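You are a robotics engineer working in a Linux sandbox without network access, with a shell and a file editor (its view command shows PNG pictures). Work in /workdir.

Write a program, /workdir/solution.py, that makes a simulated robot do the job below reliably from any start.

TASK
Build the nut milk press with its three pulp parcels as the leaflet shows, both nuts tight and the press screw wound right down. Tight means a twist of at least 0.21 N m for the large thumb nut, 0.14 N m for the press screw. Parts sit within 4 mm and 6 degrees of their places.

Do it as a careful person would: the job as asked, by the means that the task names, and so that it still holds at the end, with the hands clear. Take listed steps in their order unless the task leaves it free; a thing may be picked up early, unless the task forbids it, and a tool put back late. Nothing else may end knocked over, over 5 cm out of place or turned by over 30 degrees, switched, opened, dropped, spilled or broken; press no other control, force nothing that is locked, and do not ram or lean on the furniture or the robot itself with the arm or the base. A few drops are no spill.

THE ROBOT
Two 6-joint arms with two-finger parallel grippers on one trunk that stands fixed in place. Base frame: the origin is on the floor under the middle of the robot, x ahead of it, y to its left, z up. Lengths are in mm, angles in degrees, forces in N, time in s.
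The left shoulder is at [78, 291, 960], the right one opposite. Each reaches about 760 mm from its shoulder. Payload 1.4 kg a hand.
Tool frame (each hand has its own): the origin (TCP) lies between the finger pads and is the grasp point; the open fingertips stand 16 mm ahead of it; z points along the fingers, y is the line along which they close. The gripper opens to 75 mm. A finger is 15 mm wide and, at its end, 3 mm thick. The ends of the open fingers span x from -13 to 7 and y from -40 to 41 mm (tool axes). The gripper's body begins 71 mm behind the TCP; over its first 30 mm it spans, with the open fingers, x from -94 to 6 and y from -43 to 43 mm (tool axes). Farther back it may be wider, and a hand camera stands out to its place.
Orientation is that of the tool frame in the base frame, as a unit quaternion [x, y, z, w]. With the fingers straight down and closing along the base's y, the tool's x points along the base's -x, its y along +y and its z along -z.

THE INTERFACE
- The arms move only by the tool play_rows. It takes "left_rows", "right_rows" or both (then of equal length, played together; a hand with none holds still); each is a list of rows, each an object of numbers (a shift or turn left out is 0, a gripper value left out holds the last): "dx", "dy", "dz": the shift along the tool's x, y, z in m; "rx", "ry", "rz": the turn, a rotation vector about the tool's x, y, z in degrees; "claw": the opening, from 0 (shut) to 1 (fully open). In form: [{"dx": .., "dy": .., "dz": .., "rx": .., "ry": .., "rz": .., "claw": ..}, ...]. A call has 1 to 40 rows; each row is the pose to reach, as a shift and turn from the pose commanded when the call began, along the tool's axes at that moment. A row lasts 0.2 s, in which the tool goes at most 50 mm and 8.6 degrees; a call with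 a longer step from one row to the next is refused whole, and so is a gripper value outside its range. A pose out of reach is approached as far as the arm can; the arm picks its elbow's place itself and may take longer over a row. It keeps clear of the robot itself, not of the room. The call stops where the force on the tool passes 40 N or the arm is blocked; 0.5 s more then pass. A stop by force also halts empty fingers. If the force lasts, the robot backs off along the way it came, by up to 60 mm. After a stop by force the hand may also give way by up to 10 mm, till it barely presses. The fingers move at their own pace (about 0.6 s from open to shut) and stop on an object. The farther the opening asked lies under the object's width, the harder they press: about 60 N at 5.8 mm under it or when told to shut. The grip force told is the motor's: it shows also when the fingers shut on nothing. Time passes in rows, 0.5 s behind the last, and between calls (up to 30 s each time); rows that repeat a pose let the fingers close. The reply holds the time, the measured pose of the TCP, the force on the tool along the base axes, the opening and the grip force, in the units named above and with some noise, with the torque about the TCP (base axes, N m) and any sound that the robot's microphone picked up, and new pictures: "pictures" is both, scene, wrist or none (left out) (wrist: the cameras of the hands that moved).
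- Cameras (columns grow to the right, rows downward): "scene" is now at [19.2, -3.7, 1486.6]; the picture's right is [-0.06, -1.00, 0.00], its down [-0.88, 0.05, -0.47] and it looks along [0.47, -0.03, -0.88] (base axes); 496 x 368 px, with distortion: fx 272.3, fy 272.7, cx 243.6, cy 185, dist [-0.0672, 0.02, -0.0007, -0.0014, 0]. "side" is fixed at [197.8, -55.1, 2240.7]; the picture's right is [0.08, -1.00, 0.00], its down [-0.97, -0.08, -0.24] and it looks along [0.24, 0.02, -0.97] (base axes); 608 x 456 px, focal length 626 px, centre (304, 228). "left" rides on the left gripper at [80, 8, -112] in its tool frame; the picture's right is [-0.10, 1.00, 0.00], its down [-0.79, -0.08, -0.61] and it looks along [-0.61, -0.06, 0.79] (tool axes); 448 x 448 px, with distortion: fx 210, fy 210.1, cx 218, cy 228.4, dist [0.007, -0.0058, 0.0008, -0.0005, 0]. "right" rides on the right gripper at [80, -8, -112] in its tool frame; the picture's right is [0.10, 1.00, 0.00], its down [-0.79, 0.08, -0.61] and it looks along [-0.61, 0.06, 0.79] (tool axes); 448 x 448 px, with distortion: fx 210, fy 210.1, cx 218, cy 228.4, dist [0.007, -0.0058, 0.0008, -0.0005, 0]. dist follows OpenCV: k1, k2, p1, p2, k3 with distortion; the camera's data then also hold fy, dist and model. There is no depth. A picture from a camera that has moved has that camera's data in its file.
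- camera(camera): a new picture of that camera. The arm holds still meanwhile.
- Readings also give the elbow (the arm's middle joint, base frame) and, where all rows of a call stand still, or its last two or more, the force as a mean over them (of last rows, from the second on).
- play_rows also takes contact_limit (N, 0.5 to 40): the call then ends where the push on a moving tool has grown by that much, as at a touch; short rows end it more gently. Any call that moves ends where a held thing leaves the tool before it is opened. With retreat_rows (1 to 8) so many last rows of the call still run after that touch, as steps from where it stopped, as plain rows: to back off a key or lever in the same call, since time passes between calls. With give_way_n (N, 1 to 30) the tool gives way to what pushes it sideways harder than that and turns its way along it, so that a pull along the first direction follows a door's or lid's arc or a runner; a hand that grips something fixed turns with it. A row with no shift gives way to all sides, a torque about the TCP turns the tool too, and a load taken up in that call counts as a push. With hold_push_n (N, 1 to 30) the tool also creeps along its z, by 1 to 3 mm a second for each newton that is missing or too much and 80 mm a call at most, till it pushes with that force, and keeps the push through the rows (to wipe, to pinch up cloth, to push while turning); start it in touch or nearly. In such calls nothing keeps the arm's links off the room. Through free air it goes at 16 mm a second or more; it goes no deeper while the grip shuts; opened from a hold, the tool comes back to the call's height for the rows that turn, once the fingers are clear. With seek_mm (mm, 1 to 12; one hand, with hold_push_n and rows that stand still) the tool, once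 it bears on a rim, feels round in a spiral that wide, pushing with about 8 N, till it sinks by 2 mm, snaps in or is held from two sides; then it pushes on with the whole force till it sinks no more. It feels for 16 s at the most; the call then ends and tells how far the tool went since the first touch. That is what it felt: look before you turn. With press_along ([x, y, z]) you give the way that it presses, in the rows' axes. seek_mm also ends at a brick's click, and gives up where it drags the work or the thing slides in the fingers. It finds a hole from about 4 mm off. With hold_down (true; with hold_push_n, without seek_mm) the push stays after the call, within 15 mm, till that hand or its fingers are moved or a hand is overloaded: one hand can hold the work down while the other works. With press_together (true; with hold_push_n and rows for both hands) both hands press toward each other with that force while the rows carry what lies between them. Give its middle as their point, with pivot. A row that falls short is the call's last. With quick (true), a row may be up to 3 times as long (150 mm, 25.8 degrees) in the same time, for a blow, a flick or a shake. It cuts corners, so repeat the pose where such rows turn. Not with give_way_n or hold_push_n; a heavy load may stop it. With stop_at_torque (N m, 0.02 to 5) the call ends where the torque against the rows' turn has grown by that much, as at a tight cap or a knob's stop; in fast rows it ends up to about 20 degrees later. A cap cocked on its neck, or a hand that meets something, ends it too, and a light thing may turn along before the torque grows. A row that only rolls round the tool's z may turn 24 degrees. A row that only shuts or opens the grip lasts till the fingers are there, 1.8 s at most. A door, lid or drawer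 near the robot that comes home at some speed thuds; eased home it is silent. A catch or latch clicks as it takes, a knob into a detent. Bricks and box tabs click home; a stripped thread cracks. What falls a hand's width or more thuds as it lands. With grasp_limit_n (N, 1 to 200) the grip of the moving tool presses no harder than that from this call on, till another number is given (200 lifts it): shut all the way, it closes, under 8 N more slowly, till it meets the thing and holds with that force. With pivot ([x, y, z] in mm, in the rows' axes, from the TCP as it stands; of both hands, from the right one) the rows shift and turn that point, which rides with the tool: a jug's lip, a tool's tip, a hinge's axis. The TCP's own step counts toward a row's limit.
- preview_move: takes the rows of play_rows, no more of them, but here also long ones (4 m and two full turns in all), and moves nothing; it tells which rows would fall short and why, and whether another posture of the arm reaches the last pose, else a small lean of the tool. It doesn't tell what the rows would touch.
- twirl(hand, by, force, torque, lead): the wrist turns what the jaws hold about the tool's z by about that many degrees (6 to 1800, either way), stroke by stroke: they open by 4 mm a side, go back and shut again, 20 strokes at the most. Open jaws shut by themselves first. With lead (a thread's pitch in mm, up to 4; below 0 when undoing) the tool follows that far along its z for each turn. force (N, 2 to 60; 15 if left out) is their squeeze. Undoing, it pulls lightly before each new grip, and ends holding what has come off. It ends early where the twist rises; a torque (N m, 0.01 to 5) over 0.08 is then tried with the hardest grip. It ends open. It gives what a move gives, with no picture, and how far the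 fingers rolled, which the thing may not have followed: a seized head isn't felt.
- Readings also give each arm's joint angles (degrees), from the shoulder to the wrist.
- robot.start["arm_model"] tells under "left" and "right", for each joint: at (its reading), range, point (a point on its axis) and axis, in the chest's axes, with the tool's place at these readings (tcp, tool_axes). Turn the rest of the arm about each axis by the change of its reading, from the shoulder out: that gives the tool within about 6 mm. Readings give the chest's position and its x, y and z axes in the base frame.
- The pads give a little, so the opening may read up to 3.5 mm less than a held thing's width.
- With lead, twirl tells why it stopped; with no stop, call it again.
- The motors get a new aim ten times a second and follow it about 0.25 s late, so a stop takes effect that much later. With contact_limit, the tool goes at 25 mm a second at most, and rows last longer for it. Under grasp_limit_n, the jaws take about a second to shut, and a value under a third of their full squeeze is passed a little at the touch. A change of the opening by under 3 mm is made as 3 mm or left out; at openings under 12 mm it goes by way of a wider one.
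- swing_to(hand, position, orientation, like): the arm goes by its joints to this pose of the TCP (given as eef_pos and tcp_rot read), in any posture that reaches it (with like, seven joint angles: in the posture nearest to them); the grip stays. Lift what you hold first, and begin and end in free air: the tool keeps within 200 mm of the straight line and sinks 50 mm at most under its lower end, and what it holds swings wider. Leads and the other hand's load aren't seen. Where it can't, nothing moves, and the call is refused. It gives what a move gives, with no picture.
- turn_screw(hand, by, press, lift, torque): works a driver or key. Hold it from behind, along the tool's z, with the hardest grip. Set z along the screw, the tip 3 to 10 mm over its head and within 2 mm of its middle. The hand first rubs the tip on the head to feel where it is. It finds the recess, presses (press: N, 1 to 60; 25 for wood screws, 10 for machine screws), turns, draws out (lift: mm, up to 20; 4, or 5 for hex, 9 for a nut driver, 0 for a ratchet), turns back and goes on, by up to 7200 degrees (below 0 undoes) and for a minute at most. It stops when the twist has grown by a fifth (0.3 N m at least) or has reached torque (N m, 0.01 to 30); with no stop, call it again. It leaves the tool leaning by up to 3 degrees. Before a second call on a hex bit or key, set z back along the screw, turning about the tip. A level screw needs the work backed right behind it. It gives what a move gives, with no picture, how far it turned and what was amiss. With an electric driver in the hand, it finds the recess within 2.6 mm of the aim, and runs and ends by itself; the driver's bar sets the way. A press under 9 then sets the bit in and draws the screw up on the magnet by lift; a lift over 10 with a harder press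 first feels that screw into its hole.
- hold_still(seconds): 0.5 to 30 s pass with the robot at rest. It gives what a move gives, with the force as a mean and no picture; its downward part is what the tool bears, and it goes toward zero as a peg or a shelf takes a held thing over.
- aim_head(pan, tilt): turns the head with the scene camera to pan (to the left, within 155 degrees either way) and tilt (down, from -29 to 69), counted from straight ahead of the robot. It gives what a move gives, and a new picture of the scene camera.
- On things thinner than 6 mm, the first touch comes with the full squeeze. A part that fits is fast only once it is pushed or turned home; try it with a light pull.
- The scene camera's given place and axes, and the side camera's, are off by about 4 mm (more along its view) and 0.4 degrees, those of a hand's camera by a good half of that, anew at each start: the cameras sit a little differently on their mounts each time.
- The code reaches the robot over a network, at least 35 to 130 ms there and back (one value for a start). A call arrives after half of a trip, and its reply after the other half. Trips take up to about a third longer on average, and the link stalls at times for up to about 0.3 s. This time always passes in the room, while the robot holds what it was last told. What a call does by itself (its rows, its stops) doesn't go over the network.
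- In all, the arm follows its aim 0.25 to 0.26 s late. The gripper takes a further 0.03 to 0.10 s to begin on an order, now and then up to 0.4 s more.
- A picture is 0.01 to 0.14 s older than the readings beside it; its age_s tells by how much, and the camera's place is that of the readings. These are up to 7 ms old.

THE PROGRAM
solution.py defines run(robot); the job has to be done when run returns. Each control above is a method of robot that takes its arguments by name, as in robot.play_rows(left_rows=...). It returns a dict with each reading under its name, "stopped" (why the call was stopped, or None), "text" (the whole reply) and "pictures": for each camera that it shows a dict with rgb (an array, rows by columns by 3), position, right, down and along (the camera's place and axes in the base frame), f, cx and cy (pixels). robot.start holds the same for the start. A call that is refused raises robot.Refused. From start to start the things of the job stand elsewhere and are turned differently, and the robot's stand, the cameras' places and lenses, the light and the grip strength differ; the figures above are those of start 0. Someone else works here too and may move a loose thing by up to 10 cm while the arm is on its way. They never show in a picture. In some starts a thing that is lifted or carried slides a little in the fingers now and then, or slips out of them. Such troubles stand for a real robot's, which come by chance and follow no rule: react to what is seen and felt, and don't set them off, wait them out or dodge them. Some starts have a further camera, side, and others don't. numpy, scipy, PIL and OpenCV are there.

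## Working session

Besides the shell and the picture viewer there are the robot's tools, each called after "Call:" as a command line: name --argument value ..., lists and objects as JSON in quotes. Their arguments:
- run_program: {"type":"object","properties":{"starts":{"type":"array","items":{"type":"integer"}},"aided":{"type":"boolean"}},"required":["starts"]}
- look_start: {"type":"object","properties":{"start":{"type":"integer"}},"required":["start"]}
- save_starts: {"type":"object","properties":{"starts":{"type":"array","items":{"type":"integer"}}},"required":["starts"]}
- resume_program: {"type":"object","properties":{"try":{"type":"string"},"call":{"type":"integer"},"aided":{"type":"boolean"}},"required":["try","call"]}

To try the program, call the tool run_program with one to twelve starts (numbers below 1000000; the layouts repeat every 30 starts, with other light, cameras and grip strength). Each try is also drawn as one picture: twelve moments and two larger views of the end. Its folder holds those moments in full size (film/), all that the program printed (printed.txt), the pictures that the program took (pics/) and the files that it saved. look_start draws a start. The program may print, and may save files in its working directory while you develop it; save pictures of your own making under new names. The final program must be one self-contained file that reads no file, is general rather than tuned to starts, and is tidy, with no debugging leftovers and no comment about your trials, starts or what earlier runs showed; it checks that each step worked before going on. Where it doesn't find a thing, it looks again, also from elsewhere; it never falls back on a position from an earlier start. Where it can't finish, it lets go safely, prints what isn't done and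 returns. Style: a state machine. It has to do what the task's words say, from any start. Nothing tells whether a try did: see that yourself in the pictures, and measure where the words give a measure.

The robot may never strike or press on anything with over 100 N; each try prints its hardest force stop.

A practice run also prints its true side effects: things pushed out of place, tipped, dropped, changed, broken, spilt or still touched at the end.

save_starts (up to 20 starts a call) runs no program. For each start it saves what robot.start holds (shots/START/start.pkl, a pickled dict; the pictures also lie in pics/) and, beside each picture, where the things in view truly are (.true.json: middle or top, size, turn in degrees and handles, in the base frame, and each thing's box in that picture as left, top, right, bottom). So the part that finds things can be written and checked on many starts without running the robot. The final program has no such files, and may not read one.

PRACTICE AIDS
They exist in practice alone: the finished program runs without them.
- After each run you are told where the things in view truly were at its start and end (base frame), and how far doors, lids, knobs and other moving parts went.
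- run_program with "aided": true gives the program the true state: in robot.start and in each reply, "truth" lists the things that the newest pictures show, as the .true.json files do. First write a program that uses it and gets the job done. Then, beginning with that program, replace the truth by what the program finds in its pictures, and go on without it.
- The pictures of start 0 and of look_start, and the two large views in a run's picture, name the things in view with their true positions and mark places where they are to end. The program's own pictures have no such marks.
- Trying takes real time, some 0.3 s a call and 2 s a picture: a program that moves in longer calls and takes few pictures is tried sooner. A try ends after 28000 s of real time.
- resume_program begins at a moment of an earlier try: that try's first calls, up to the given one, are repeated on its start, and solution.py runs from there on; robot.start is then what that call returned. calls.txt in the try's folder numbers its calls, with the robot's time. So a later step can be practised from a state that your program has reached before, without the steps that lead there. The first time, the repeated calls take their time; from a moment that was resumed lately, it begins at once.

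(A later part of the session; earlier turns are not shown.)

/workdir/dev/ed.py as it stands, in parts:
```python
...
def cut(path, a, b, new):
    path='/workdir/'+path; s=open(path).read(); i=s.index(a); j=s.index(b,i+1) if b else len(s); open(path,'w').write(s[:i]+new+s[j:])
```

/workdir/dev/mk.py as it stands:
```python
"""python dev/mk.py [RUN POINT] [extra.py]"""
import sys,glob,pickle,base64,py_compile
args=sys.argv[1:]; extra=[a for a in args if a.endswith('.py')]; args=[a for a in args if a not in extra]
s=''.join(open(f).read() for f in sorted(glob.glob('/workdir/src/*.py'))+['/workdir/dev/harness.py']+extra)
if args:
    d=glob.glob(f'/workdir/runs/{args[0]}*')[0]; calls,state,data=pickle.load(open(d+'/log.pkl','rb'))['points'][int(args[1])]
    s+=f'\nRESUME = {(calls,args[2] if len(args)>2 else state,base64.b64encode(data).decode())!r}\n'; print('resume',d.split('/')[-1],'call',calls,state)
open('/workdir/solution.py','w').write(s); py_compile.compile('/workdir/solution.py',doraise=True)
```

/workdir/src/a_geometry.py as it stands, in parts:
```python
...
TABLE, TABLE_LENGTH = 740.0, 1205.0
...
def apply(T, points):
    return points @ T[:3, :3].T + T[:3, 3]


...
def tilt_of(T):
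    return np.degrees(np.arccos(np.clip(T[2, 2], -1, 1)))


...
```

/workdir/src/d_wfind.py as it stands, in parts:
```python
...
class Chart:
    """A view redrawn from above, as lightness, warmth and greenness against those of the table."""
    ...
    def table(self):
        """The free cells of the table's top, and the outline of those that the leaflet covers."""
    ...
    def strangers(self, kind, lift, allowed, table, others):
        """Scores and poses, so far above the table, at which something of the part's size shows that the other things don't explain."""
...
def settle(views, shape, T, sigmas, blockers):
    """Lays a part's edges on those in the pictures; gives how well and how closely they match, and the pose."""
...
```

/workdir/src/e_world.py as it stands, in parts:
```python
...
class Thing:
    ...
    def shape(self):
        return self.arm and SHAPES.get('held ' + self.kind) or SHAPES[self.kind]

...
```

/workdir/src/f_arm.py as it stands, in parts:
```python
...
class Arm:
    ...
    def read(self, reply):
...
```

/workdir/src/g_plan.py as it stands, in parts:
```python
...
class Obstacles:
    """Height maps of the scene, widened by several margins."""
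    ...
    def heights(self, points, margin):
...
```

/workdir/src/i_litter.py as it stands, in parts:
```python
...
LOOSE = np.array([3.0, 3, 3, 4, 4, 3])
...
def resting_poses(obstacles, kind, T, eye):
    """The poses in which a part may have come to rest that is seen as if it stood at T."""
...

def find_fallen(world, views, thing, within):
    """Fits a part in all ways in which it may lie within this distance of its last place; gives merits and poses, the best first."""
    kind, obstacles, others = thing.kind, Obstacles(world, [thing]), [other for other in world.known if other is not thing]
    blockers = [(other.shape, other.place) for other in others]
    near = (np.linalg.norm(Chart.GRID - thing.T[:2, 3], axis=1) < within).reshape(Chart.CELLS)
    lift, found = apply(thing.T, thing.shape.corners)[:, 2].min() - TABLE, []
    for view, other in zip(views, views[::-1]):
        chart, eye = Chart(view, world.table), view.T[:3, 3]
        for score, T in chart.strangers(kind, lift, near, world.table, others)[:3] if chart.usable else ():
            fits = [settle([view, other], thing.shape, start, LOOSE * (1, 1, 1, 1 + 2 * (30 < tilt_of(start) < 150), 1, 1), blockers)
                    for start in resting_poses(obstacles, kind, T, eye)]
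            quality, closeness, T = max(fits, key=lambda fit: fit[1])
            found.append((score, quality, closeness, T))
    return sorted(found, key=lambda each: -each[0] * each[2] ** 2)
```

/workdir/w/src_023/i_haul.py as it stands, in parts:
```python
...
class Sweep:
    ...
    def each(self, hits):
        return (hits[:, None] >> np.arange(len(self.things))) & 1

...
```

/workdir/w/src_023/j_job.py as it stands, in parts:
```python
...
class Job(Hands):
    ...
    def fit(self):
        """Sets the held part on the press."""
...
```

```bash
cd /workdir; cat src/f_arm.py; sed -n 150,253p src/i_haul.py; cat dev/x_drop.py dev/harness.py
```

```text
# ------------------------------------------------------------------ moving an arm

class Trouble(Exception):
    """A step didn't work; it may be tried again."""


class Arm:
    """Drives one arm by its joints, making up for their friction and for the errors of their readings."""
    # Errors: the arm's foot, the joints' zeros, their give under load, the tool, and what is left at the present pose.
    PRIOR = np.array([9, 9, 3, 0.5, 0.6, 0.7, 1, 1, 1, 2.8, 2.8, 2.8, 0.01, 0.1, 0.12, 0.3, 0.3, 0.3,
                      1.2, 1.2, 2, 0.4, 0.4, 0.4, 0.8, 0.8, 0.8, 0.25, 0.25, 0.25])
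    PULSE_GAIN = np.array([1.0, 1.2, 1.3, 0.7, 0.7, 0.6])
    # Points of the hand, and how far each keeps from the robot's stand and from the column of the arm's first joint.
    HAND = np.array([(80, 0, -112, 44, 90), (0, 45, 0, 38, 90), (0, -45, 0, 38, 90), (-20, 45, -50, 52, 105),
                     (-20, -45, -50, 52, 105), (-44, 0, -166, 75, 125), (-44, 0, -240, 75, 125)], float)
    STAND = np.array([90.0, 122, -125])

    def __init__(self, robot, world, name):
        self.robot, self.world, self.name = robot, world, name
        self.side = 1 if name == 'left' else -1
        self.root = np.array([60.0, 300.0 * self.side, 960.0])
        self.mount, self.calibrated = camera_mount(self.side), False
        self.errors, self.slots = np.zeros(len(self.PRIOR)), world.allot(self.PRIOR)
        self.errors[15:17] = 0.67
        self.both = [self]
        self.friction, self.sag = FRICTION.copy(), SAG.copy()
        self.threshold = np.tile(1.5 * FRICTION, (2, 1))
        self.held, self.grasp, self.q = None, None, np.zeros(6)
        self.adrift = False            # it was stopped, so the motors' aim is only roughly known
        self.shunned = []              # tool poses at which something went wrong
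        self.read(robot.start)
        self.aim, self.last_seen_from = self.q.copy(), self.q.copy()

    def station(self, reach, heading, height, tilt=0.0, roll=0.0):
        """A tool pose given from the arm's foot; heading and roll count outward."""
        heading *= self.side
        return tool(np.r_[self.root[:2] + reach * rot('z', heading)[:2, 0], height], heading, tilt, roll * self.side)

    def read(self, reply):
        r = reply[self.name + '_joint angles']
        q = np.array([-self.side * r[0], r[1], r[3], r[4], self.side * (r[5] - 90), -self.side * r[6]])
        J = np.radians(jacobian(self.root, q)[:3] * 1000)
        miss = reply[self.name + '_eef_pos'] - forward(self.root, q)[:3, 3]
        q += J.T @ np.linalg.solve(J @ J.T + 4 * np.eye(3), miss)
        self.q = np.clip(self.q, q - PLAY, q + PLAY)
        self.opening, self.squeeze = reply[self.name + '_opening'], reply[self.name + '_gripper_force']
        self.reply = reply

    # -- the true pose

    def true_pose(self, q, errors=None):
        e = self.errors if errors is None else errors
        T, points, axes = chain(self.root, q)
        centres = np.array([(points[1] + points[2]) / 2, (points[2] + points[3]) / 2, points[4], apply(T, np.array([-44, 0, -90.0]))])
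        weights = np.array([0.0137, 0.0098, 0.0069, 0.0069]) * (np.arange(6)[:, None] < (2, 3, 5, 6))
        levers = weights @ centres - weights.sum(1)[:, None] * points
        load = levers[:, 0] * axes[:, 1] - levers[:, 1] * axes[:, 0]
        bent = forward(np.zeros(3), q + e[6:12] + e[12:18] * load)
        return shifted(twist(e[:6]) @ bent @ twist(e[18:24] + e[24:]), self.root)

    def camera_derivatives(self, q):
        back = inv(self.true_pose(q) @ self.mount)
        return np.array([untwist(back @ self.true_pose(q, self.errors + 0.01 * unit) @ self.mount) * 100
                         for unit in np.eye(len(self.errors))]).T

    def age_errors(self, q):
        """What the error model left over at the last picture holds the less, the farther the arm has gone since."""
        keep = 0.9 * np.exp(-np.linalg.norm(q - self.last_seen_from) / 40)
        self.last_seen_from = q
        local, cov = slice(self.slots.stop - 6, self.slots.stop), self.world.cov
        self.errors[-6:] *= keep
        cov[local] *= keep
        cov[:, local] *= keep
        cov[local, local] += np.diag(self.PRIOR[-6:] ** 2 * (1 - keep ** 2))

    def doubt(self):
        """Allows for a tool that is farther off than the error model can explain."""
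        local = slice(self.slots.stop - 6, self.slots.stop)
        self.world.cov[local, local] += np.diag(self.PRIOR[-6:] ** 2 * 12)

    @property
    def pose(self):
        return self.true_pose(self.q)

    def solve(self, T, margin=0.0, rounds=2):
        """The readings at which the tool truly is at T; None if it can't get there."""
        q = inverse(self.root, T)
        for share in (0.02, 0.05):
            if q is None:
                q = inverse(self.root, shifted(T, share * (self.root - T[:3, 3])))
        if not within_limits(q, -18):
            return None
        for _ in range(rounds):
            q = inverse(self.root, T @ inv(self.true_pose(q)) @ forward(self.root, q))
            if q is None:
                return None
        return q if within_limits(q, margin) and self.spares_body(T) else None

    def spares_body(self, T):
        points = (apply(T, self.HAND[:, :3]) - self.root) * (1, self.side, 1)
        stand, column = np.maximum(points - self.STAND, 0), np.c_[points[:, :2], np.maximum(points[:, 2] - 40, 0)]
        return (np.linalg.norm([stand, column], axis=2).T > self.HAND[:, 3:]).all()

    def reachable(self, T):
        """The pose T; if that lies just beyond the arm's reach, it is leant outward and drawn in a little."""
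        outward, across = rot('z', bearing(T[:3, 3] - self.root))[:, :2].T
        poses = (pose(twist(np.r_[0, 0, 0, -across * min(slack, 4)])[:3, :3] @ T[:3, :3], T[:3, 3] - outward * max(slack - 4, 0))
                 for slack in (0, 1, 2, 3, 4, 8, 12, 16, 20))
        return next((U for U in poses if self.solve(U) is not None), T)

    # -- rows

    def rows(self, aims, claw=None):
        back = inv(forward(self.root, self.aim))
        rows = []
        for aim in aims:
            step = untwist(back @ forward(self.root, aim)) * (0.001, 0.001, 0.001, 1, 1, 1)
            rows.append(dict(zip(('dx', 'dy', 'dz', 'rx', 'ry', 'rz'), step.tolist())))
            if claw is not None:
                rows[-1]['claw'] = float(np.clip(claw / 75, 0, 1))
        return rows

    def send(self, aims, claw=None, **options):
        """Gives the motors these aims, one for each row."""
        steps, last = [], self.aim
        for aim in np.clip(aims, JOINT_LOW - (1.5, 1.5, 8, 1.5, 1.5, 1.5), JOINT_HIGH + 1.1):
            distance, angle = gap(forward(self.root, last), forward(self.root, aim))
            n = int(max(distance / 46, angle / 8)) + 1
            steps += [last + (aim - last) * (i + 1) / n for i in range(n)]
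            last = aim
        for i in range(0, len(steps), 40):
            part = steps[i:i + 40]
            self.read(self.robot.play_rows(**{self.name + '_rows': self.rows(part, claw)}, **options))
            self.aim = part[-1]
            if self.reply['stopped'] or any('out of reach' in key for key in self.reply):
                self.aim, self.adrift, why = self.q.copy(), True, self.reply['stopped']
                if not why:
                    self.jump(self.q)
                raise Trouble(f'the {self.name} arm was stopped: {why or "out of reach"}')

    def jump(self, q):
        """Goes to q in free air by an absolute command, after which the motors' aim is known."""
        T = forward(self.root, q)
        self.read(self.robot.swing_to(hand=self.name, position=T[:3, 3].tolist(), orientation=quaternion(T[:3, :3]).tolist()))
        self.aim, self.adrift = q.copy(), False

    def push(self, force, q=None):
        """How much further the aims must lie for the tool to exert this force (N, room axes)."""
        return jacobian(self.root, self.q if q is None else q)[:3].T @ force / STIFFNESS

    def balance(self, q):
        """The aims that hold the arm and its load at q without leaning on the friction."""
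        return q + self.sag + (self.push((0, 0, PARTS[self.held.kind].weight), q) if self.held else 0)

    def lead(self, goals):
        """Aims that make the joints pass through the goals in spite of their friction, and each joint's last way."""
        at, aim, way, aims = self.q, self.aim, np.zeros(6), []
        for goal in goals:
            moves = np.abs(goal - at) > STILL + PLAY
            way = np.where(moves, np.sign(goal - at), way)
            aim = np.where(moves, self.balance(goal) + way * self.friction, aim)
            at = np.where(moves, goal, at)
            aims.append(aim)
        return aims, way

    def follow(self, goals, claw=None, free=False, **options):
        """Passes through the goals. Where it ends in free air, what it misses by refines friction and sag."""
        aims, way = self.lead(goals)
        travelled = np.abs(goals[-1] - goals[max(0, len(goals) - 6)]) > 1
        self.send(aims + aims[-1:], claw, **options)
        if free:
            miss = np.clip(goals[-1] - self.q, -0.8, 0.8) * travelled
            self.sag += 0.12 * miss
            self.friction = np.clip(self.friction + 0.12 * miss * way, 0.5 * FRICTION, 1.7 * FRICTION)

    def relax(self, claw=None, rows=1, **options):
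        """Puts every aim in the middle of its joint's friction, so that nothing creeps or presses."""
        self.send([self.balance(self.q)] * rows, claw, **options)

    def grip(self, opening, **options):
        """Moves the fingers alone and waits for them."""
        self.send([self.aim], opening, **options)
        for _ in range(4):
            before = self.opening
            self.send([self.aim])
            if abs(self.opening - before) < 0.5:
                break

    def pulse(self, change):
        """Moves joints by less than they slip when pulled steadily."""
        before, middle, way = self.q, self.balance(self.q), (change > 0).astype(int)
        moves = np.abs(change) > STILL
        size = moves * np.sign(change) * (self.threshold[way, range(6)] + np.abs(change) / self.PULSE_GAIN)
        self.send([middle + size, middle + moves * change])
        missing = np.clip((change - (self.q - before)) * np.sign(change), -0.5, 0.3) / self.PULSE_GAIN
        self.threshold[way, range(6)] += 0.6 * moves * missing
        self.threshold = np.clip(self.threshold, FRICTION, 2.5 * FRICTION)

    def trim(self, T, tolerance):
        """Works the tool into the pose T by pulses, sparing the three large joints, which tend to overshoot."""
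        goal, J = self.solve(T), jacobian(self.root, self.q) * np.repeat([np.radians(1000), 1.2], 3)[:, None]
        misses = []
        for _ in range(4):
            misses.append(gap(self.pose, T)[0])
            if goal is None or gap(self.pose, T)[0] < tolerance:
                break
            miss, choices = J @ (goal - self.q), []
            for swing, lift, bend in np.ndindex(2, 2, 2):
                change = np.linalg.lstsq(J * (swing, lift, bend, 1, 1, 1), miss, rcond=None)[0]
                choices.append((np.linalg.norm(J @ change - miss) + 0.5 * swing + 0.7 * (lift + bend + lift * bend), change))
            self.pulse(min(choices, key=lambda choice: choice[0])[1])
        trace('     trim', np.array(misses), gap(self.pose, T)[0])

    def pace(self, corners, speed=1.0):
        """Rows along straight stretches of joint space, easing out at the end."""
        dense = [corners[0]]
        for a, b in zip(corners, corners[1:]):
            n = int(np.abs(b - a).max() / 4) + 1
            dense += [a + (b - a) * (i + 1) / n for i in range(n)]
        poses = [forward(self.root, q) for q in dense]
        times = np.cumsum([0] + [max(np.max(np.divide(gap(A, B), (40, 7))), 1e-6) / speed for A, B in zip(poses, poses[1:])])
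        n = int(times[-1]) + 2
        share = np.r_[0.4, np.ones(n - 2), 0.5, 0.15]
        moments = np.cumsum(share) / share.sum() * times[-1]
        return list(np.array([np.interp(moments, times, column) for column in np.array(dense).T]).T)

    def line(self, T, speed=0.4):
        """Rows along the straight line from the tool's pose to T."""
        start = self.pose
        n = int(np.max(np.divide(gap(start, T), (10, 3)))) + 1
        corners = [self.solve(between(start, T, (i + 1) / n)) for i in range(n)]
        if any(q is None for q in corners):
            raise Trouble(f'the {self.name} arm does not reach along a line')
        return self.pace([self.q] + corners, speed)

    # -- looking

    def view(self):
        """A new picture of the hand's camera."""
        view = View(self.robot.camera(camera=self.name)['pictures'][self.name])
        view.q, view.opening = self.q, self.opening
        return view

    def take_in(self, view):
        pieces = [piece - (0, 0, 1) for piece in finger_pieces(view.opening)] + [box_corners(box) + (0, 0, 4) for box in PALM]
        view.blank([apply(inv(self.mount), piece) for piece in pieces], 2)
        self.world.observe(view, self, view.q)
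        return view

    def look(self):
        return self.take_in(self.view())

    def find_mount(self, views):
        """Finds the camera's place on the hand from the open fingers, which are the same in all these views."""
        view = views[0]
        shared = view.smooth
        view.smooth = np.median([each.smooth for each in views], axis=0).astype(np.float32)
        prior, shift = np.diag([2.0, 2.0, 4, 0.15, 0.15, 0.15]) ** 2, np.zeros(6)
        for spread in (None, 2, 1.5, 1.2, 1, 0.8, 0.8):
            view.T = camera_mount(self.side) @ twist(shift)
            edges = Edges(view, finger_outline(view.opening), np.eye(4), masked=False)
            uv, moves, _ = edges.linearise(inv(view.T))
            if spread is None:
                shift = best_shift(view, uv, edges.normals, moves, prior)
            else:
                offsets, trust = edges.match(uv, spread)
                shift = np.linalg.solve(np.linalg.inv(prior) + moves.T @ (moves * trust[:, None]),
                                        moves.T @ (trust * (offsets + moves @ shift)))
        self.mount, self.calibrated, view.smooth = camera_mount(self.side) @ twist(shift), True, shared

def first_leg(steps):
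    """The poses up to the first change of post."""
    return [T for _, T in takewhile(lambda step: step[0] == steps[0][0], steps)]


def post_grip(arm, point, height, tilt):
    return tool((point.real, point.imag, TABLE + height), bearing((point.real, point.imag) - arm.root[:2]), tilt)


def choose_post_grip(world, arm, post, poses):
    """The height and tilt at which the arm can hold the post through the most of these poses of the base."""
    scenes = [(post_at(T, post), Obstacles(world, world.press, [(world.base.shape, T)])) for T in [world.base.T] + poses]
    found = []
    for height in (85, 95, 110, 125):
        for tilt in range(45, 75, 5):
            postures = []
            for point, obstacles in scenes:
                q = arm.solve(post_grip(arm, point, height, tilt), 3)
                if q is None or not obstacles.allow(arm, q, 44, EASY):
                    break
                postures.append(q)
            if len(postures) > 1:
                found.append((max(map(strain, postures)) + height / 4 + abs(tilt - 58) / 5 - 20 * len(postures), height, tilt))
    if not found:
        raise Trouble('no grip on the post')
    return min(found)[1:]


def takeable(arms, obstacles, kind, T):
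    return any(options(arm, obstacles, GRASPS[kind], turns(kind, T), HOVER, most=1) for arm in arms)


def hook_points(shape, outward):
    """Where shut fingers can draw a part in: the point, how far their tips reach past it, and a cost."""
    found = [((-outward * inner + (0, 0, high)), min(4, inner / 3), 4) for _, _, inner, _, _, high in shape.tubes if inner and high < 20]
    if not shape.period:
        return found + [(outward * shape.size[0] / 2 + (0, 0, shape.size[2]), 6, 0)]
    (_, length), (_, width), (_, top) = shape.boxes[0]
    for x in np.linspace(-1, 1, 7) * (length - 14):
        found += [(np.array([x, np.sign(outward[1]) * y, top]), past, cost) for y, past, cost in ((width, 6, 0), (12 - width, 0, 30))]
    return found


def choose_hook(arm, obstacles, point, past):
    """A pose in which the side of the shut fingers lies on this point, their tips past it."""
    for tilt in range(30, 63, 2):
        for roll in (-90, 90, -60, 60):
            T = tool(point, bearing(point - arm.root), tilt, roll)
            T = T @ flat(3, (2.8 + past / 3) * np.sign(T[2, 1]), past - 14)
            q = arm.solve(T, 1)
            if q is not None and arm.solve(raised(T, 30)) is not None and obstacles.allow(arm, q, 0):
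                return T


def choose_drag(world, arms, thing):
    """How to draw a far part nearer: the arm, its pose, the shift, the part's poses on the way, and what they meet."""
    obstacles, sweep, found = Obstacles(world, [thing]), Sweep(world, thing, 6), []
    for arm in arms:
        outward = inv(thing.T)[:3, :3] @ rot('z', bearing(thing.T[:3, 3] - arm.root))[:, 0]
        for pin, past, price in hook_points(thing.shape, outward):
            point = apply(thing.T, pin)
            hook = choose_hook(arm, obstacles, point, past)
            for veer in (0, -20, 20, -40, 40) if hook is not None else ():
                for far in (50, 85, 120):
                    shift = rot('z', bearing(arm.root - point) + veer)[:, 0] * far
                    poses = [thing.T] + dragged(thing.T, complex(*pin[:2]), complex(*shift[:2]), 0, 0.3 * np.hypot(*thing.shape.size[:2]))
                    blocking, end = sweep.touched(poses), arm.solve(shifted(hook, shift))
                    if end is not None and obstacles.allow(arm, end, 0):
                        cost = price + (180 - tilt_of(hook)) / 4 + abs(veer) / 8 - far / 30 + 14 * len(blocking) + strain(arm.solve(hook)) / 4
                        found.append((cost, arm, hook, shift, poses, list(blocking)))
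    found = sorted(found, key=lambda each: each[0])[:30]
    return min(found, key=lambda each: each[0] - 10 * takeable(arms, obstacles, thing.kind, each[4][-1]))[1:] if found else None


def choose_move(world, arms, thing, wanted, kept=()):
    """The arm, grasp, start and free spot for moving a part to where the left arm has one of the wanted grasps."""
    kind, obstacles, found = thing.kind, Obstacles(world, [thing]), []
    places, room, spare = Floor(world, [thing], kept).spots(kind)
    for arm in [thing.arm] if thing.arm else arms:
        picks = ({arm.grasp.as_held(thing): (0, None), arm.grasp: (60, None)} if thing.arm else
                 options(arm, obstacles, GRASPS[kind], turns(kind, thing.T), HOVER))
        reach = [np.linalg.norm(places[:, :2, 3] - each.root[:2], axis=1) for each in (arms[0], arm)]
        price = (np.linalg.norm(places[:, :2, 3] - thing.place[:2, 3], axis=1) / 40
                 + (spare / 1.5 if kept and thing.shape.size[0] > 200 else np.maximum(0, 36 - room))
                 + np.maximum(0, reach[0] - 430) / 8 + np.maximum(0, 250 - reach[0]) / 4 + np.maximum(0, reach[1] - 480) / 12)
        for each, r in zip((arms[0], arm), reach) if thing.shape.period else ():
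            price += np.maximum(0, r - 430) * np.abs(((places[:, :2, 3] - each.root[:2]) * places[:, :2, 1]).sum(1)) / r / 5
        tried, feasible = [], 0
        for i in np.argsort(price) if picks else ():
            if any(np.all(np.less(gap(places[i], T), (28, 20))) for T in tried):
                continue
            tried.append(places[i])
            ends = turns(kind, places[i])
            puts = options(arm, obstacles, picks, ends, HOVER, most=2)
            if puts:
                later = options(arms[0], obstacles, wanted, ends, HOVER, most=1)
                grasp = min(puts, key=lambda grasp: puts[grasp][0] + picks[grasp][0])
                cost = price[i] + (puts[grasp][0] + picks[grasp][0]) / 3 + sum(wanted[each][0] + later[each][0] for each in later) / 2
                found.append((cost + 60 * (not later), arm, grasp, picks[grasp][1], puts[grasp][1]))
                feasible += bool(later)
            if feasible >= 10 or len(tried) >= 250:
                break
    return min(found, key=lambda each: each[0]) if found else None


def drop_one(job, rng, thing):
    w = job.world
    obstacles = Obstacles(w, [thing])
    found = [(c, arm, g, T) for arm in job.arms for g, (c, T) in options(arm, obstacles, [g for g in GRASPS[thing.kind] if g.hold.final], turns(thing.kind, thing.T), HOVER, most=3).items()]
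    if not found: return None
    _, arm, grasp, start = min(found, key=lambda f: f[0])
    job.pick(arm, thing, grasp, start)
    obstacles = Obstacles(w)
    for _ in range(400):
        over = rng.random() < 0.35
        others = [t for t in w.known if t is not thing]
        xy = others[rng.integers(len(others))].T[:2, 3] + rng.normal(0, 25, 2) if over else arm.root[:2] + rot('z', rng.uniform(-50, 45) * arm.side)[:2, 0] * rng.uniform(280, 480)
        if xy[0] < w.near_edge + 80 or not w.table[Chart.cell(xy)]: continue
        h = rng.uniform(40, 70) if rng.random() < 0.55 else rng.uniform(70, 200)
        P = flat(*xy, TABLE + h, yaw_of(thing.place) + bearing(xy - arm.root[:2]) - bearing(thing.place[:3, 3] - arm.root))
        d = rot('z', rng.uniform(0, 360))[:, 0] * rng.uniform(10, 45)
        A, B = (shifted(P @ inv(thing.T), s * d) for s in (-1.5, 0.7))
        qs = [arm.solve(T, 2) for T in (A, B)]
        if all(q is not None and obstacles.allow(arm, q, 75, ROOMY, thing) for q in qs): break
    else: raise Trouble('no drop place')
    job.travel(arm, A)
    goals = [qs[0] + (qs[1] - qs[0]) * s for s in (0.3, 0.65, 1, 1)]
    aims = arm.lead(goals)[0]
    rows = arm.rows(aims)
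    for row in rows[1:]: row['claw'] = 1.0
    arm.read(job.robot.play_rows(**{arm.name + '_rows': rows})); arm.aim = aims[-1]
    if arm.reply['stopped']: arm.aim, arm.adrift = arm.q.copy(), True
    trace('DROP', thing.kind, arm.name, 'call', job.robot.calls, 'at', P[:3, 3] - (0, 0, TABLE), 'way', d, arm.reply['stopped'])
    job.write_off(arm)
    return arm, xy
def main(job, state):
    state = job.wake(); job.survey(); job.search()
    w = job.world; rng = np.random.default_rng(int(abs(w.base.T[0, 3] * 1000)))
    big = ['parcel', 'short rack', 'rack', 'board', 'bar', 'pan']; rng.shuffle(big)
    for kind in ['nut', 'screw', 'cup', 'sieve', 'collar', 'nut', 'block'] + big[:2]:
        for thing in w.of_kind(kind):
            if thing.lost or getattr(thing, 'dropped', 0): continue
            try:
                res = drop_one(job, rng, thing)
                if not res: continue
                thing.dropped = 1
                arm, xy = res
                job.back_off(arm)
                trace(job.recover)
                job.overview()
                trace('   overview call', job.robot.calls, 'lost', thing.lost, thing.T[:3, 3])
                if not thing.lost: xy = thing.T[:2, 3]
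                for roll in (0, 50):
                    for up in (60, 100, 150, 200, 240):
                        T = arm.reachable(tool((*xy, TABLE + up), bearing(xy - arm.root[:2]), 10, roll)); q = arm.solve(T)
                        if q is not None and Obstacles(w).allow(arm, q, 75, ROOMY):
                            job.travel(arm, T, 75); v = arm.look(); trace('   close call', job.robot.calls, up, thing.quality, [(t['centre'], t['tilt']) for t in ROBOT.log[-1][2].get('truth', []) if thing.kind.split()[-1] in t['name']]); break
            except (Trouble, job.robot.Refused) as e:
                trace('Trouble', e)
                try: job.clear_hands()
                except Trouble as e: trace('Trouble', e); return
            break


# ---- development harness
import sys, pickle, time, traceback, io, zlib, base64
np.set_printoptions(precision=1, suppress=True, linewidth=220)
class Logged:
    def __init__(s, robot, calls=0):
        s._r = robot; s.log = [('start', {}, robot.start)]; s.start = robot.start; s.Refused = robot.Refused; s.calls = calls; s.clock = 0
    def __getattr__(s, name):
        f = getattr(s._r, name)
        def call(**kw):
            s.calls += 1
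            rep = f(**kw); s.clock = rep.get('clock', s.clock)
            odd = {k: v for k, v in rep.items() if k not in s.start and k not in ('text', 'pictures', 'stopped') and 'mean' not in k and 'allow a' not in k and k != 'taken'}
            if odd and OUT is not sys.stdout: print('     ~', s.calls, str(odd)[:260], file=OUT)
            s.log.append((name, kw, dict(rep, pictures={c: dict(p, rgb=cv2.imencode('.png', p['rgb'])[1]) for c, p in (rep.get('pictures') or {}).items()}), s.calls)); return rep
        return call
class Saver(pickle.Pickler):
    def persistent_id(s, o):
        if isinstance(o, Logged) or (isinstance(o, type) and o.__name__ == "R"): return ('robot',)
        if isinstance(o, Shape): return ('shape', [k for k, v in SHAPES.items() if v is o][0])
        if isinstance(o, Grasp): return [('grasp', k, g.hold.x, g.hold.y, g.T.round(1).tolist()) for k, v in GRASPS.items() for g in v if g is o][0]
        if isinstance(o, type) and globals().get(o.__name__) is o: return ('class', o.__name__)
class Loader(pickle.Unpickler):
    def persistent_load(s, p):
        if p[0] == 'robot': return s.robot
        if p[0] == 'shape': return SHAPES[p[1]]
        if p[0] == 'class': return globals()[p[1]]
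        return min(GRASPS[p[1]], key=lambda g: np.abs((g.T - p[4]) * [30, 30, 30, 1]).sum())
def dump(job):
    f = io.BytesIO(); replies = [a.reply for a in job.arms]
    for a in job.arms: a.reply = {k: v for k, v in a.reply.items() if k != 'pictures'}
    Saver(f).dump(job); return zlib.compress(f.getvalue())
def undump(data, robot):
    l = Loader(io.BytesIO(zlib.decompress(data))); l.robot = robot; return l.load()
POINTS, LOOKED, ROBOT, OUT = [], [], None, sys.stdout
def note(*words):
    print(f'<{ROBOT.calls}>' if ROBOT else '', *words, flush=True)
    if OUT is not sys.stdout: print(*words, file=OUT)
def trace(*words):
    if callable(words[0]):
        job = words[0].__self__
        if ROBOT: POINTS.append((job.robot.calls, words[0].__name__, dump(job)))
        words = (f'[{len(POINTS) - 1}] {words[0].__name__} step {job.done}' + (f' call {job.robot.calls} t {job.robot.clock:.0f} real {time.time() - T0:.0f}' if ROBOT else ''),)
    print(*[f'{w:.2f}' if isinstance(w, (float, np.floating)) else w for w in words], flush=True, file=OUT)
T0 = time.time()
_take_in = Arm.take_in
def take_in(arm, view):
    _take_in(arm, view)
    if ROBOT: LOOKED.append((view.call, arm.name, view.q, view.opening, view.T, arm.mount, [(t.kind, t.place, t.quality, bool(t.arm), t.fitted) for t in arm.world.known]))
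    return view
Arm.take_in = take_in
_view, _send, SENT = Arm.view, Arm.send, {}
def view_(arm):
    view = _view(arm); view.call = ROBOT.calls; return view
def send_(arm, aims, *a, **k):
    try: _send(arm, aims, *a, **k)
    finally: SENT[ROBOT.calls] = (arm.name, np.array(aims), arm.q, arm.pose, arm.held and arm.held.place, sys._getframe(1).f_code.co_name + '<' + sys._getframe(2).f_code.co_name)
Arm.view, Arm.send = view_, send_
RESUME = None
def main(job, state): job.run(state)
def run(robot):
    global ROBOT, T0, OUT
    OUT = open('trace.txt', 'w')
    T0 = time.time(); R = ROBOT = Logged(robot, RESUME[0] if RESUME else 0)
    try:
        if RESUME:
            job = undump(base64.b64decode(RESUME[2]), R); state = getattr(job, RESUME[1])
            for step, new in zip(job.steps, leaflet()): step.__dict__.update({k: v for k, v in new.__dict__.items() if k not in ('thing', 'heights', 'fits') or k not in step.__dict__})
            job.__dict__.setdefault('errand', None)
            for arm in job.arms: arm.__dict__.setdefault('adrift', False); arm.__dict__.setdefault('shunned', [])
        else: job = Job(R); state = job.wake
        main(job, state)
    except Exception: traceback.print_exc(limit=-2)
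    print('END', job.done); OUT.close()
    pickle.dump(dict(log=R.log, points=POINTS, looked=LOOKED, sent=SENT), open('log.pkl', 'wb'))
```

```bash
cd /workdir; cat src/a_geometry.py | sed -n 1,107p; cat dev/fallbench.py dev/lab.py; python dev/drops.py 2>&1 | tail -5
```

```text
from contextlib import suppress
from copy import copy
from functools import cached_property
from itertools import takewhile

import cv2
import numpy as np

TABLE, TABLE_LENGTH = 740.0, 1205.0


# ------------------------------------------------------------------ geometry (mm, degrees)

def pose(rotation, position):
    T = np.eye(4)
    T[:3, :3], T[:3, 3] = rotation, position
    return T


def rot(axis, angle):
    c, s = np.cos(np.radians(angle)), np.sin(np.radians(angle))
    if axis == 'x':
        return np.array([[1, 0, 0], [0, c, -s], [0, s, c]])
    if axis == 'y':
        return np.array([[c, 0, s], [0, 1, 0], [-s, 0, c]])
    return np.array([[c, -s, 0], [s, c, 0], [0, 0, 1]])


def flat(x, y, z=0.0, yaw=0.0):
    return pose(rot('z', yaw), (x, y, z))


def inv(T):
    return pose(T[:3, :3].T, -T[:3, :3].T @ T[:3, 3])


def apply(T, points):
    return points @ T[:3, :3].T + T[:3, 3]


def shifted(T, shift):
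    return pose(T[:3, :3], T[:3, 3] + shift)


def raised(T, height):
    return shifted(T, (0, 0, height))


def twist(v):
    """The pose of a shift and a rotation vector."""
    return pose(cv2.Rodrigues(np.radians(v[3:]))[0], v[:3])


def untwist(T):
    R = T[:3, :3]
    axis = np.array([R[2, 1] - R[1, 2], R[0, 2] - R[2, 0], R[1, 0] - R[0, 1]]) / 2
    sine = np.linalg.norm(axis)
    return np.r_[T[:3, 3], axis * np.degrees(np.arctan2(sine, (np.trace(R) - 1) / 2)) / max(sine, 1e-12)]


def between(A, B, share):
    v = untwist(inv(A) @ B)
    return A @ twist(v * share)


def gap(A, B):
    """Distance and angle between two poses."""
    cosine = (np.sum(A[:3, :3] * B[:3, :3]) - 1) / 2
    return np.linalg.norm(A[:3, 3] - B[:3, 3]), np.degrees(np.arccos(np.clip(cosine, -1, 1)))


def bearing(v):
    return np.degrees(np.arctan2(v[1], v[0]))


def yaw_of(T):
    return bearing(T[:2, 0])


def tilt_of(T):
    return np.degrees(np.arccos(np.clip(T[2, 2], -1, 1)))


def wrap(angle, period=360.0):
    return (angle + period / 2) % period - period / 2


def quaternion(R):
    K = np.array([[R[0, 0] - R[1, 1] - R[2, 2], 0, 0, 0],
                  [R[0, 1] + R[1, 0], R[1, 1] - R[0, 0] - R[2, 2], 0, 0],
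                  [R[0, 2] + R[2, 0], R[1, 2] + R[2, 1], R[2, 2] - R[0, 0] - R[1, 1], 0],
                  [R[2, 1] - R[1, 2], R[0, 2] - R[2, 0], R[1, 0] - R[0, 1], np.trace(R)]])
    return np.linalg.eigh(K)[1][:, -1]


DOWN = np.diag([-1.0, 1.0, -1.0])


def tool(position, heading, tilt=0.0, roll=0.0):
    """A tool pose that points down, leaning by tilt toward the heading."""
    return pose(rot('z', heading) @ rot('y', -tilt) @ DOWN @ rot('z', roll), position)


def levelled(T, ground):
    """The pose T laid flat on the level surface that passes through the pose ground."""
    local = inv(ground) @ T
    return ground @ flat(*local[:2, 3], 0, yaw_of(local))
exec(open('/workdir/dev/lab.py').read())
C=cases(sys.argv[1]); kinds=sys.argv[2].split(',')
runs={}; ims=[]
for i,c in enumerate(C):
    if not c['close'] or not (c['kind'] in kinds or str(i) in kinds or 'all' in kinds): continue
    if c['run'] not in runs: runs={c['run']:Run(c['run'])}
    r=runs[c['run']]; J=r.job(c['point']); w=J.world
    th=min([t for t in w.of_kind(c['kind']) if t.lost],key=lambda t:np.linalg.norm(t.T[:2,3]-c['at'][:2]))
    tr=[t for k in c['close']+[c['head']] for t in r.calls[k][2]['truth'] if KIND.get(t['name'],t['name'].split()[-1])==c['kind'] and all(np.linalg.norm(o.T[:2,3]-t['centre'][:2])>14 for o in w.known if o.kind==c['kind'])]
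    line=f"{i:2d} {c['kind']:10s} true "+(f"{np.int32(tr[0]['centre'])} {tr[0]['tilt']:3d}" if tr else ' '*17)
    vs=[r.view(k) for k in c['close']]; t0=time.time(); f=find_fallen(w,vs,th,200)
    if f:
        s,q,cl,T=f[0]; cen=apply(T,(th.shape.corners.max(0)+th.shape.corners.min(0))/2)
        line+=f" | s{s:.2f} q{q:.2f} c{cl:.2f} tilt {tilt_of(T):3.0f} "+(str((cen-tr[0]['centre']).round().astype(int)) if tr else str(cen.round()))+' others '+' '.join(f"{g[0]:.2f}/{g[2]:.2f}" for g in f[1:] if gap(g[3],T)[0]>5)
    else: line+=' | none'
    v=vs[0]; im=overlay(v,[(th.shape,f[0][3])] if f else [],1)[20:330,70:380]; im=cv2.resize(im,(250,250),interpolation=cv2.INTER_AREA).copy(); cv2.putText(im,f"{i} {c['kind']}",(4,14),0,.5,(255,255,0),1); ims.append(im)
    print(line,f'{time.time()-t0:.1f}s',flush=True)
grid(ims,6,sys.argv[3] if sys.argv[3:] else '/workdir/w/a.png')
exec(open('/workdir/dev/load.py').read())
import re
def cases(run='024'):
    out=[]
    for d in sorted(glob.glob(f'/workdir/runs/{run}_*')):
        for l in open(d+'/trace.txt'):
            if l.startswith('DROP'):
                m=re.match(r'DROP (.*) (left|right) call (\d+) at \[(.*?)\]',l); out.append(dict(run=d.split('/')[-1],kind=m[1],arm=m[2],call=int(m[3]),at=np.array(m[4].split(),float),close=[],truth=''))
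            elif l.startswith('['): out and out[-1].setdefault('point',int(l[1:l.index(']')]))
            elif 'overview call' in l: out[-1]['head']=int(l.split()[2]); out[-1]['lost']=l.split()[4]; out[-1]['T']=np.array(l[l.index('[')+1:l.index(']')].split(),float)
            elif 'close call' in l: out[-1]['close'].append(int(l.split()[2])); out[-1]['q']=l.split()[4]; out[-1]['truth']=l[l.index('['):].strip()
    return out
```

```bash
cd /workdir; export OMP_NUM_THREADS=1 OPENBLAS_NUM_THREADS=1
cat > /tmp/e.py <<'E'
exec(open('/workdir/dev/ed.py').read())
cut('src/i_litter.py','def find_fallen','return sorted(found, key=lambda each: -each[0] * each[2] ** 2)','''def support(obstacles, shape, T):
    """How likely it is that a part stays at T: it neither hangs in the air nor is sunk in the table."""
    body = apply(T, shape.body)
    off = max(TABLE - shape.skin - body[:, 2].min(), (body[:, 2] - obstacles.heights(body, 3)).min(), 1.5) - 1.5
    return np.exp(-(off / 6) ** 2)


def find_fallen(world, views, thing, within):
    """Fits a part in all ways in which it may lie within this distance of its last place; gives merits and poses, the best first."""
    kind, obstacles, others = thing.kind, Obstacles(world, [thing]), [other for other in world.known if other is not thing]
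    blockers = [(other.shape, other.place) for other in others]
    near = (np.linalg.norm(Chart.GRID - thing.T[:2, 3], axis=1) < within).reshape(Chart.CELLS)
    lift, found = apply(thing.T, thing.shape.corners)[:, 2].min() - TABLE, []
    for view, other in zip(views, views[::-1]):
        chart, eye = Chart(view, world.table), view.T[:3, 3]
        for score, T in chart.strangers(kind, lift, near, world.table, others)[:3] if chart.usable else ():
            fits = [settle([view, other], thing.shape, start, LOOSE * (1, 1, 1, 1 + 2 * (30 < tilt_of(start) < 150), 1, 1), blockers)
                    for start in resting_poses(obstacles, kind, T, eye)]
            quality, closeness, T = max(((q, c * support(obstacles, thing.shape, T), T) for q, c, T in fits), key=lambda fit: fit[1])
            found.append((score, quality, closeness, T))
    ''')
E
python /tmp/e.py; tail -5 src/i_litter.py; cat dev/ed.py; python dev/mk.py >/dev/null; python dev/fallbench.py 024 "nut"
```

```text
            fits = [settle([view, other], thing.shape, start, LOOSE * (1, 1, 1, 1 + 2 * (30 < tilt_of(start) < 150), 1, 1), blockers)
                    for start in resting_poses(obstacles, kind, T, eye)]
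            quality, closeness, T = max(((q, c * support(obstacles, thing.shape, T), T) for q, c, T in fits), key=lambda fit: fit[1])
            found.append((score, quality, closeness, T))
    return sorted(found, key=lambda each: -each[0] * each[2] ** 2)
def sub(path, old, new):
    path='/workdir/'+path; s=open(path).read(); assert s.count(old)==1,(path,old[:60],s.count(old)); open(path,'w').write(s.replace(old,new))
def cut(path, a, b, new):
    path='/workdir/'+path; s=open(path).read(); i=s.index(a); j=s.index(b,i+1) if b else len(s); open(path,'w').write(s[:i]+new+s[j:])
 0 nut        true                   | s0.36 q0.60 c0.44 tilt  42 [ 410. -244.  759.] others 0.34/0.43 3.2s
 5 nut        true [305 -90 747]   0 | s0.80 q0.82 c0.67 tilt   2 [ 0  0 -1] others  2.7s
 9 nut        true [ 468 -346  763]   0 | s0.71 q0.79 c0.63 tilt   1 [ 6 -1 -2] others 0.47/0.47 0.39/0.47 5.2s
14 nut        true [ 468 -346  763]   0 | s0.82 q0.84 c0.73 tilt   2 [-92 259 -15] others 0.38/0.51 0.41/0.48 0.36/0.50 0.38/0.41 5.7s
15 nut        true [ 461 -246  763]   0 | s0.83 q0.82 c0.71 tilt   1 [4 5 2] others 0.38/0.37 0.33/0.37 7.3s
20 nut        true [ 461 -246  763]   0 | s0.59 q0.56 c0.44 tilt  94 [-6 -5  8] others 0.36/0.36 0.40/0.31 3.3s
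23 nut        true [ 354 -155  747]   0 | s0.63 q0.84 c0.74 tilt   0 [ 0  0 -1] others 0.63/0.73 0.59/0.73 0.39/0.38 0.36/0.39 8.4s
31 nut        true                   | s0.82 q0.84 c0.72 tilt   1 [ 366. -194.  747.] others 0.51/0.33 0.46/0.33 6.5s
36 nut        true [ 429 -271  751] 180 | s0.61 q0.70 c0.52 tilt   3 [0 1 1] others 0.55/0.38 0.51/0.38 0.37/0.43 0.41/0.38 5.7s
42 nut        true                   | s0.81 q0.85 c0.76 tilt   2 [398. -61. 748.] others 0.37/0.43 4.1s
45 nut        true [430 -68 747]   0 | s0.77 q0.85 c0.75 tilt   2 [ 1  6 -1] others 0.39/0.41 0.36/0.39 0.36/0.34 7.4s
49 nut        true [430 -68 747]   0 | s0.82 q0.85 c0.75 tilt   1 [ -23 -169    2] others 0.39/0.55 0.53/0.43 4.5s
52 nut        true                   | s0.65 q0.84 c0.73 tilt   1 [ 451. -206.  765.] others 0.31/0.50 0.30/0.48 0.44/0.39 0.32/0.35 5.5s
57 nut        true [ 407 -305  747]   0 | s0.82 q0.82 c0.69 tilt   1 [-1 -1  0] others 0.45/0.70 4.5s
61 nut        true                   | s0.59 q0.76 c0.60 tilt   7 [348.  38. 745.] others 0.53/0.48 0.32/0.46 0.32/0.43 0.32/0.39 7.9s
66 nut        true [ 381 -195  747] 180 | s0.76 q0.79 c0.65 tilt 177 [-4  6 -1] others 0.40/0.46 0.54/0.40 0.45/0.42 8.1s
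70 nut        true                   | s0.82 q0.84 c0.73 tilt   3 [326. -90. 747.] others 0.30/0.49 4.0s
75 nut        true [302 402 747]   0 | s0.51 q0.84 c0.73 tilt   1 [2 7 0] others 0.49/0.60 0.40/0.51 0.39/0.46 0.41/0.41 4.6s
78 nut        true [ 437 -275  747]   0 | s0.81 q0.84 c0.76 tilt   2 [ 1 -5  1] others 0.37/0.65 0.36/0.58 0.32/0.37 4.0s
83 nut        true                   | s0.79 q0.84 c0.74 tilt   2 [426. -22. 747.] others 0.34/0.53 2.6s
87 nut        true                   | s0.75 q0.84 c0.72 tilt   2 [ 485. -150.  745.] others  2.0s
92 nut        true [ 456 -368  747]   0 | s0.82 q0.85 c0.78 tilt   1 [2 2 0] others 0.31/0.42 3.0s
```

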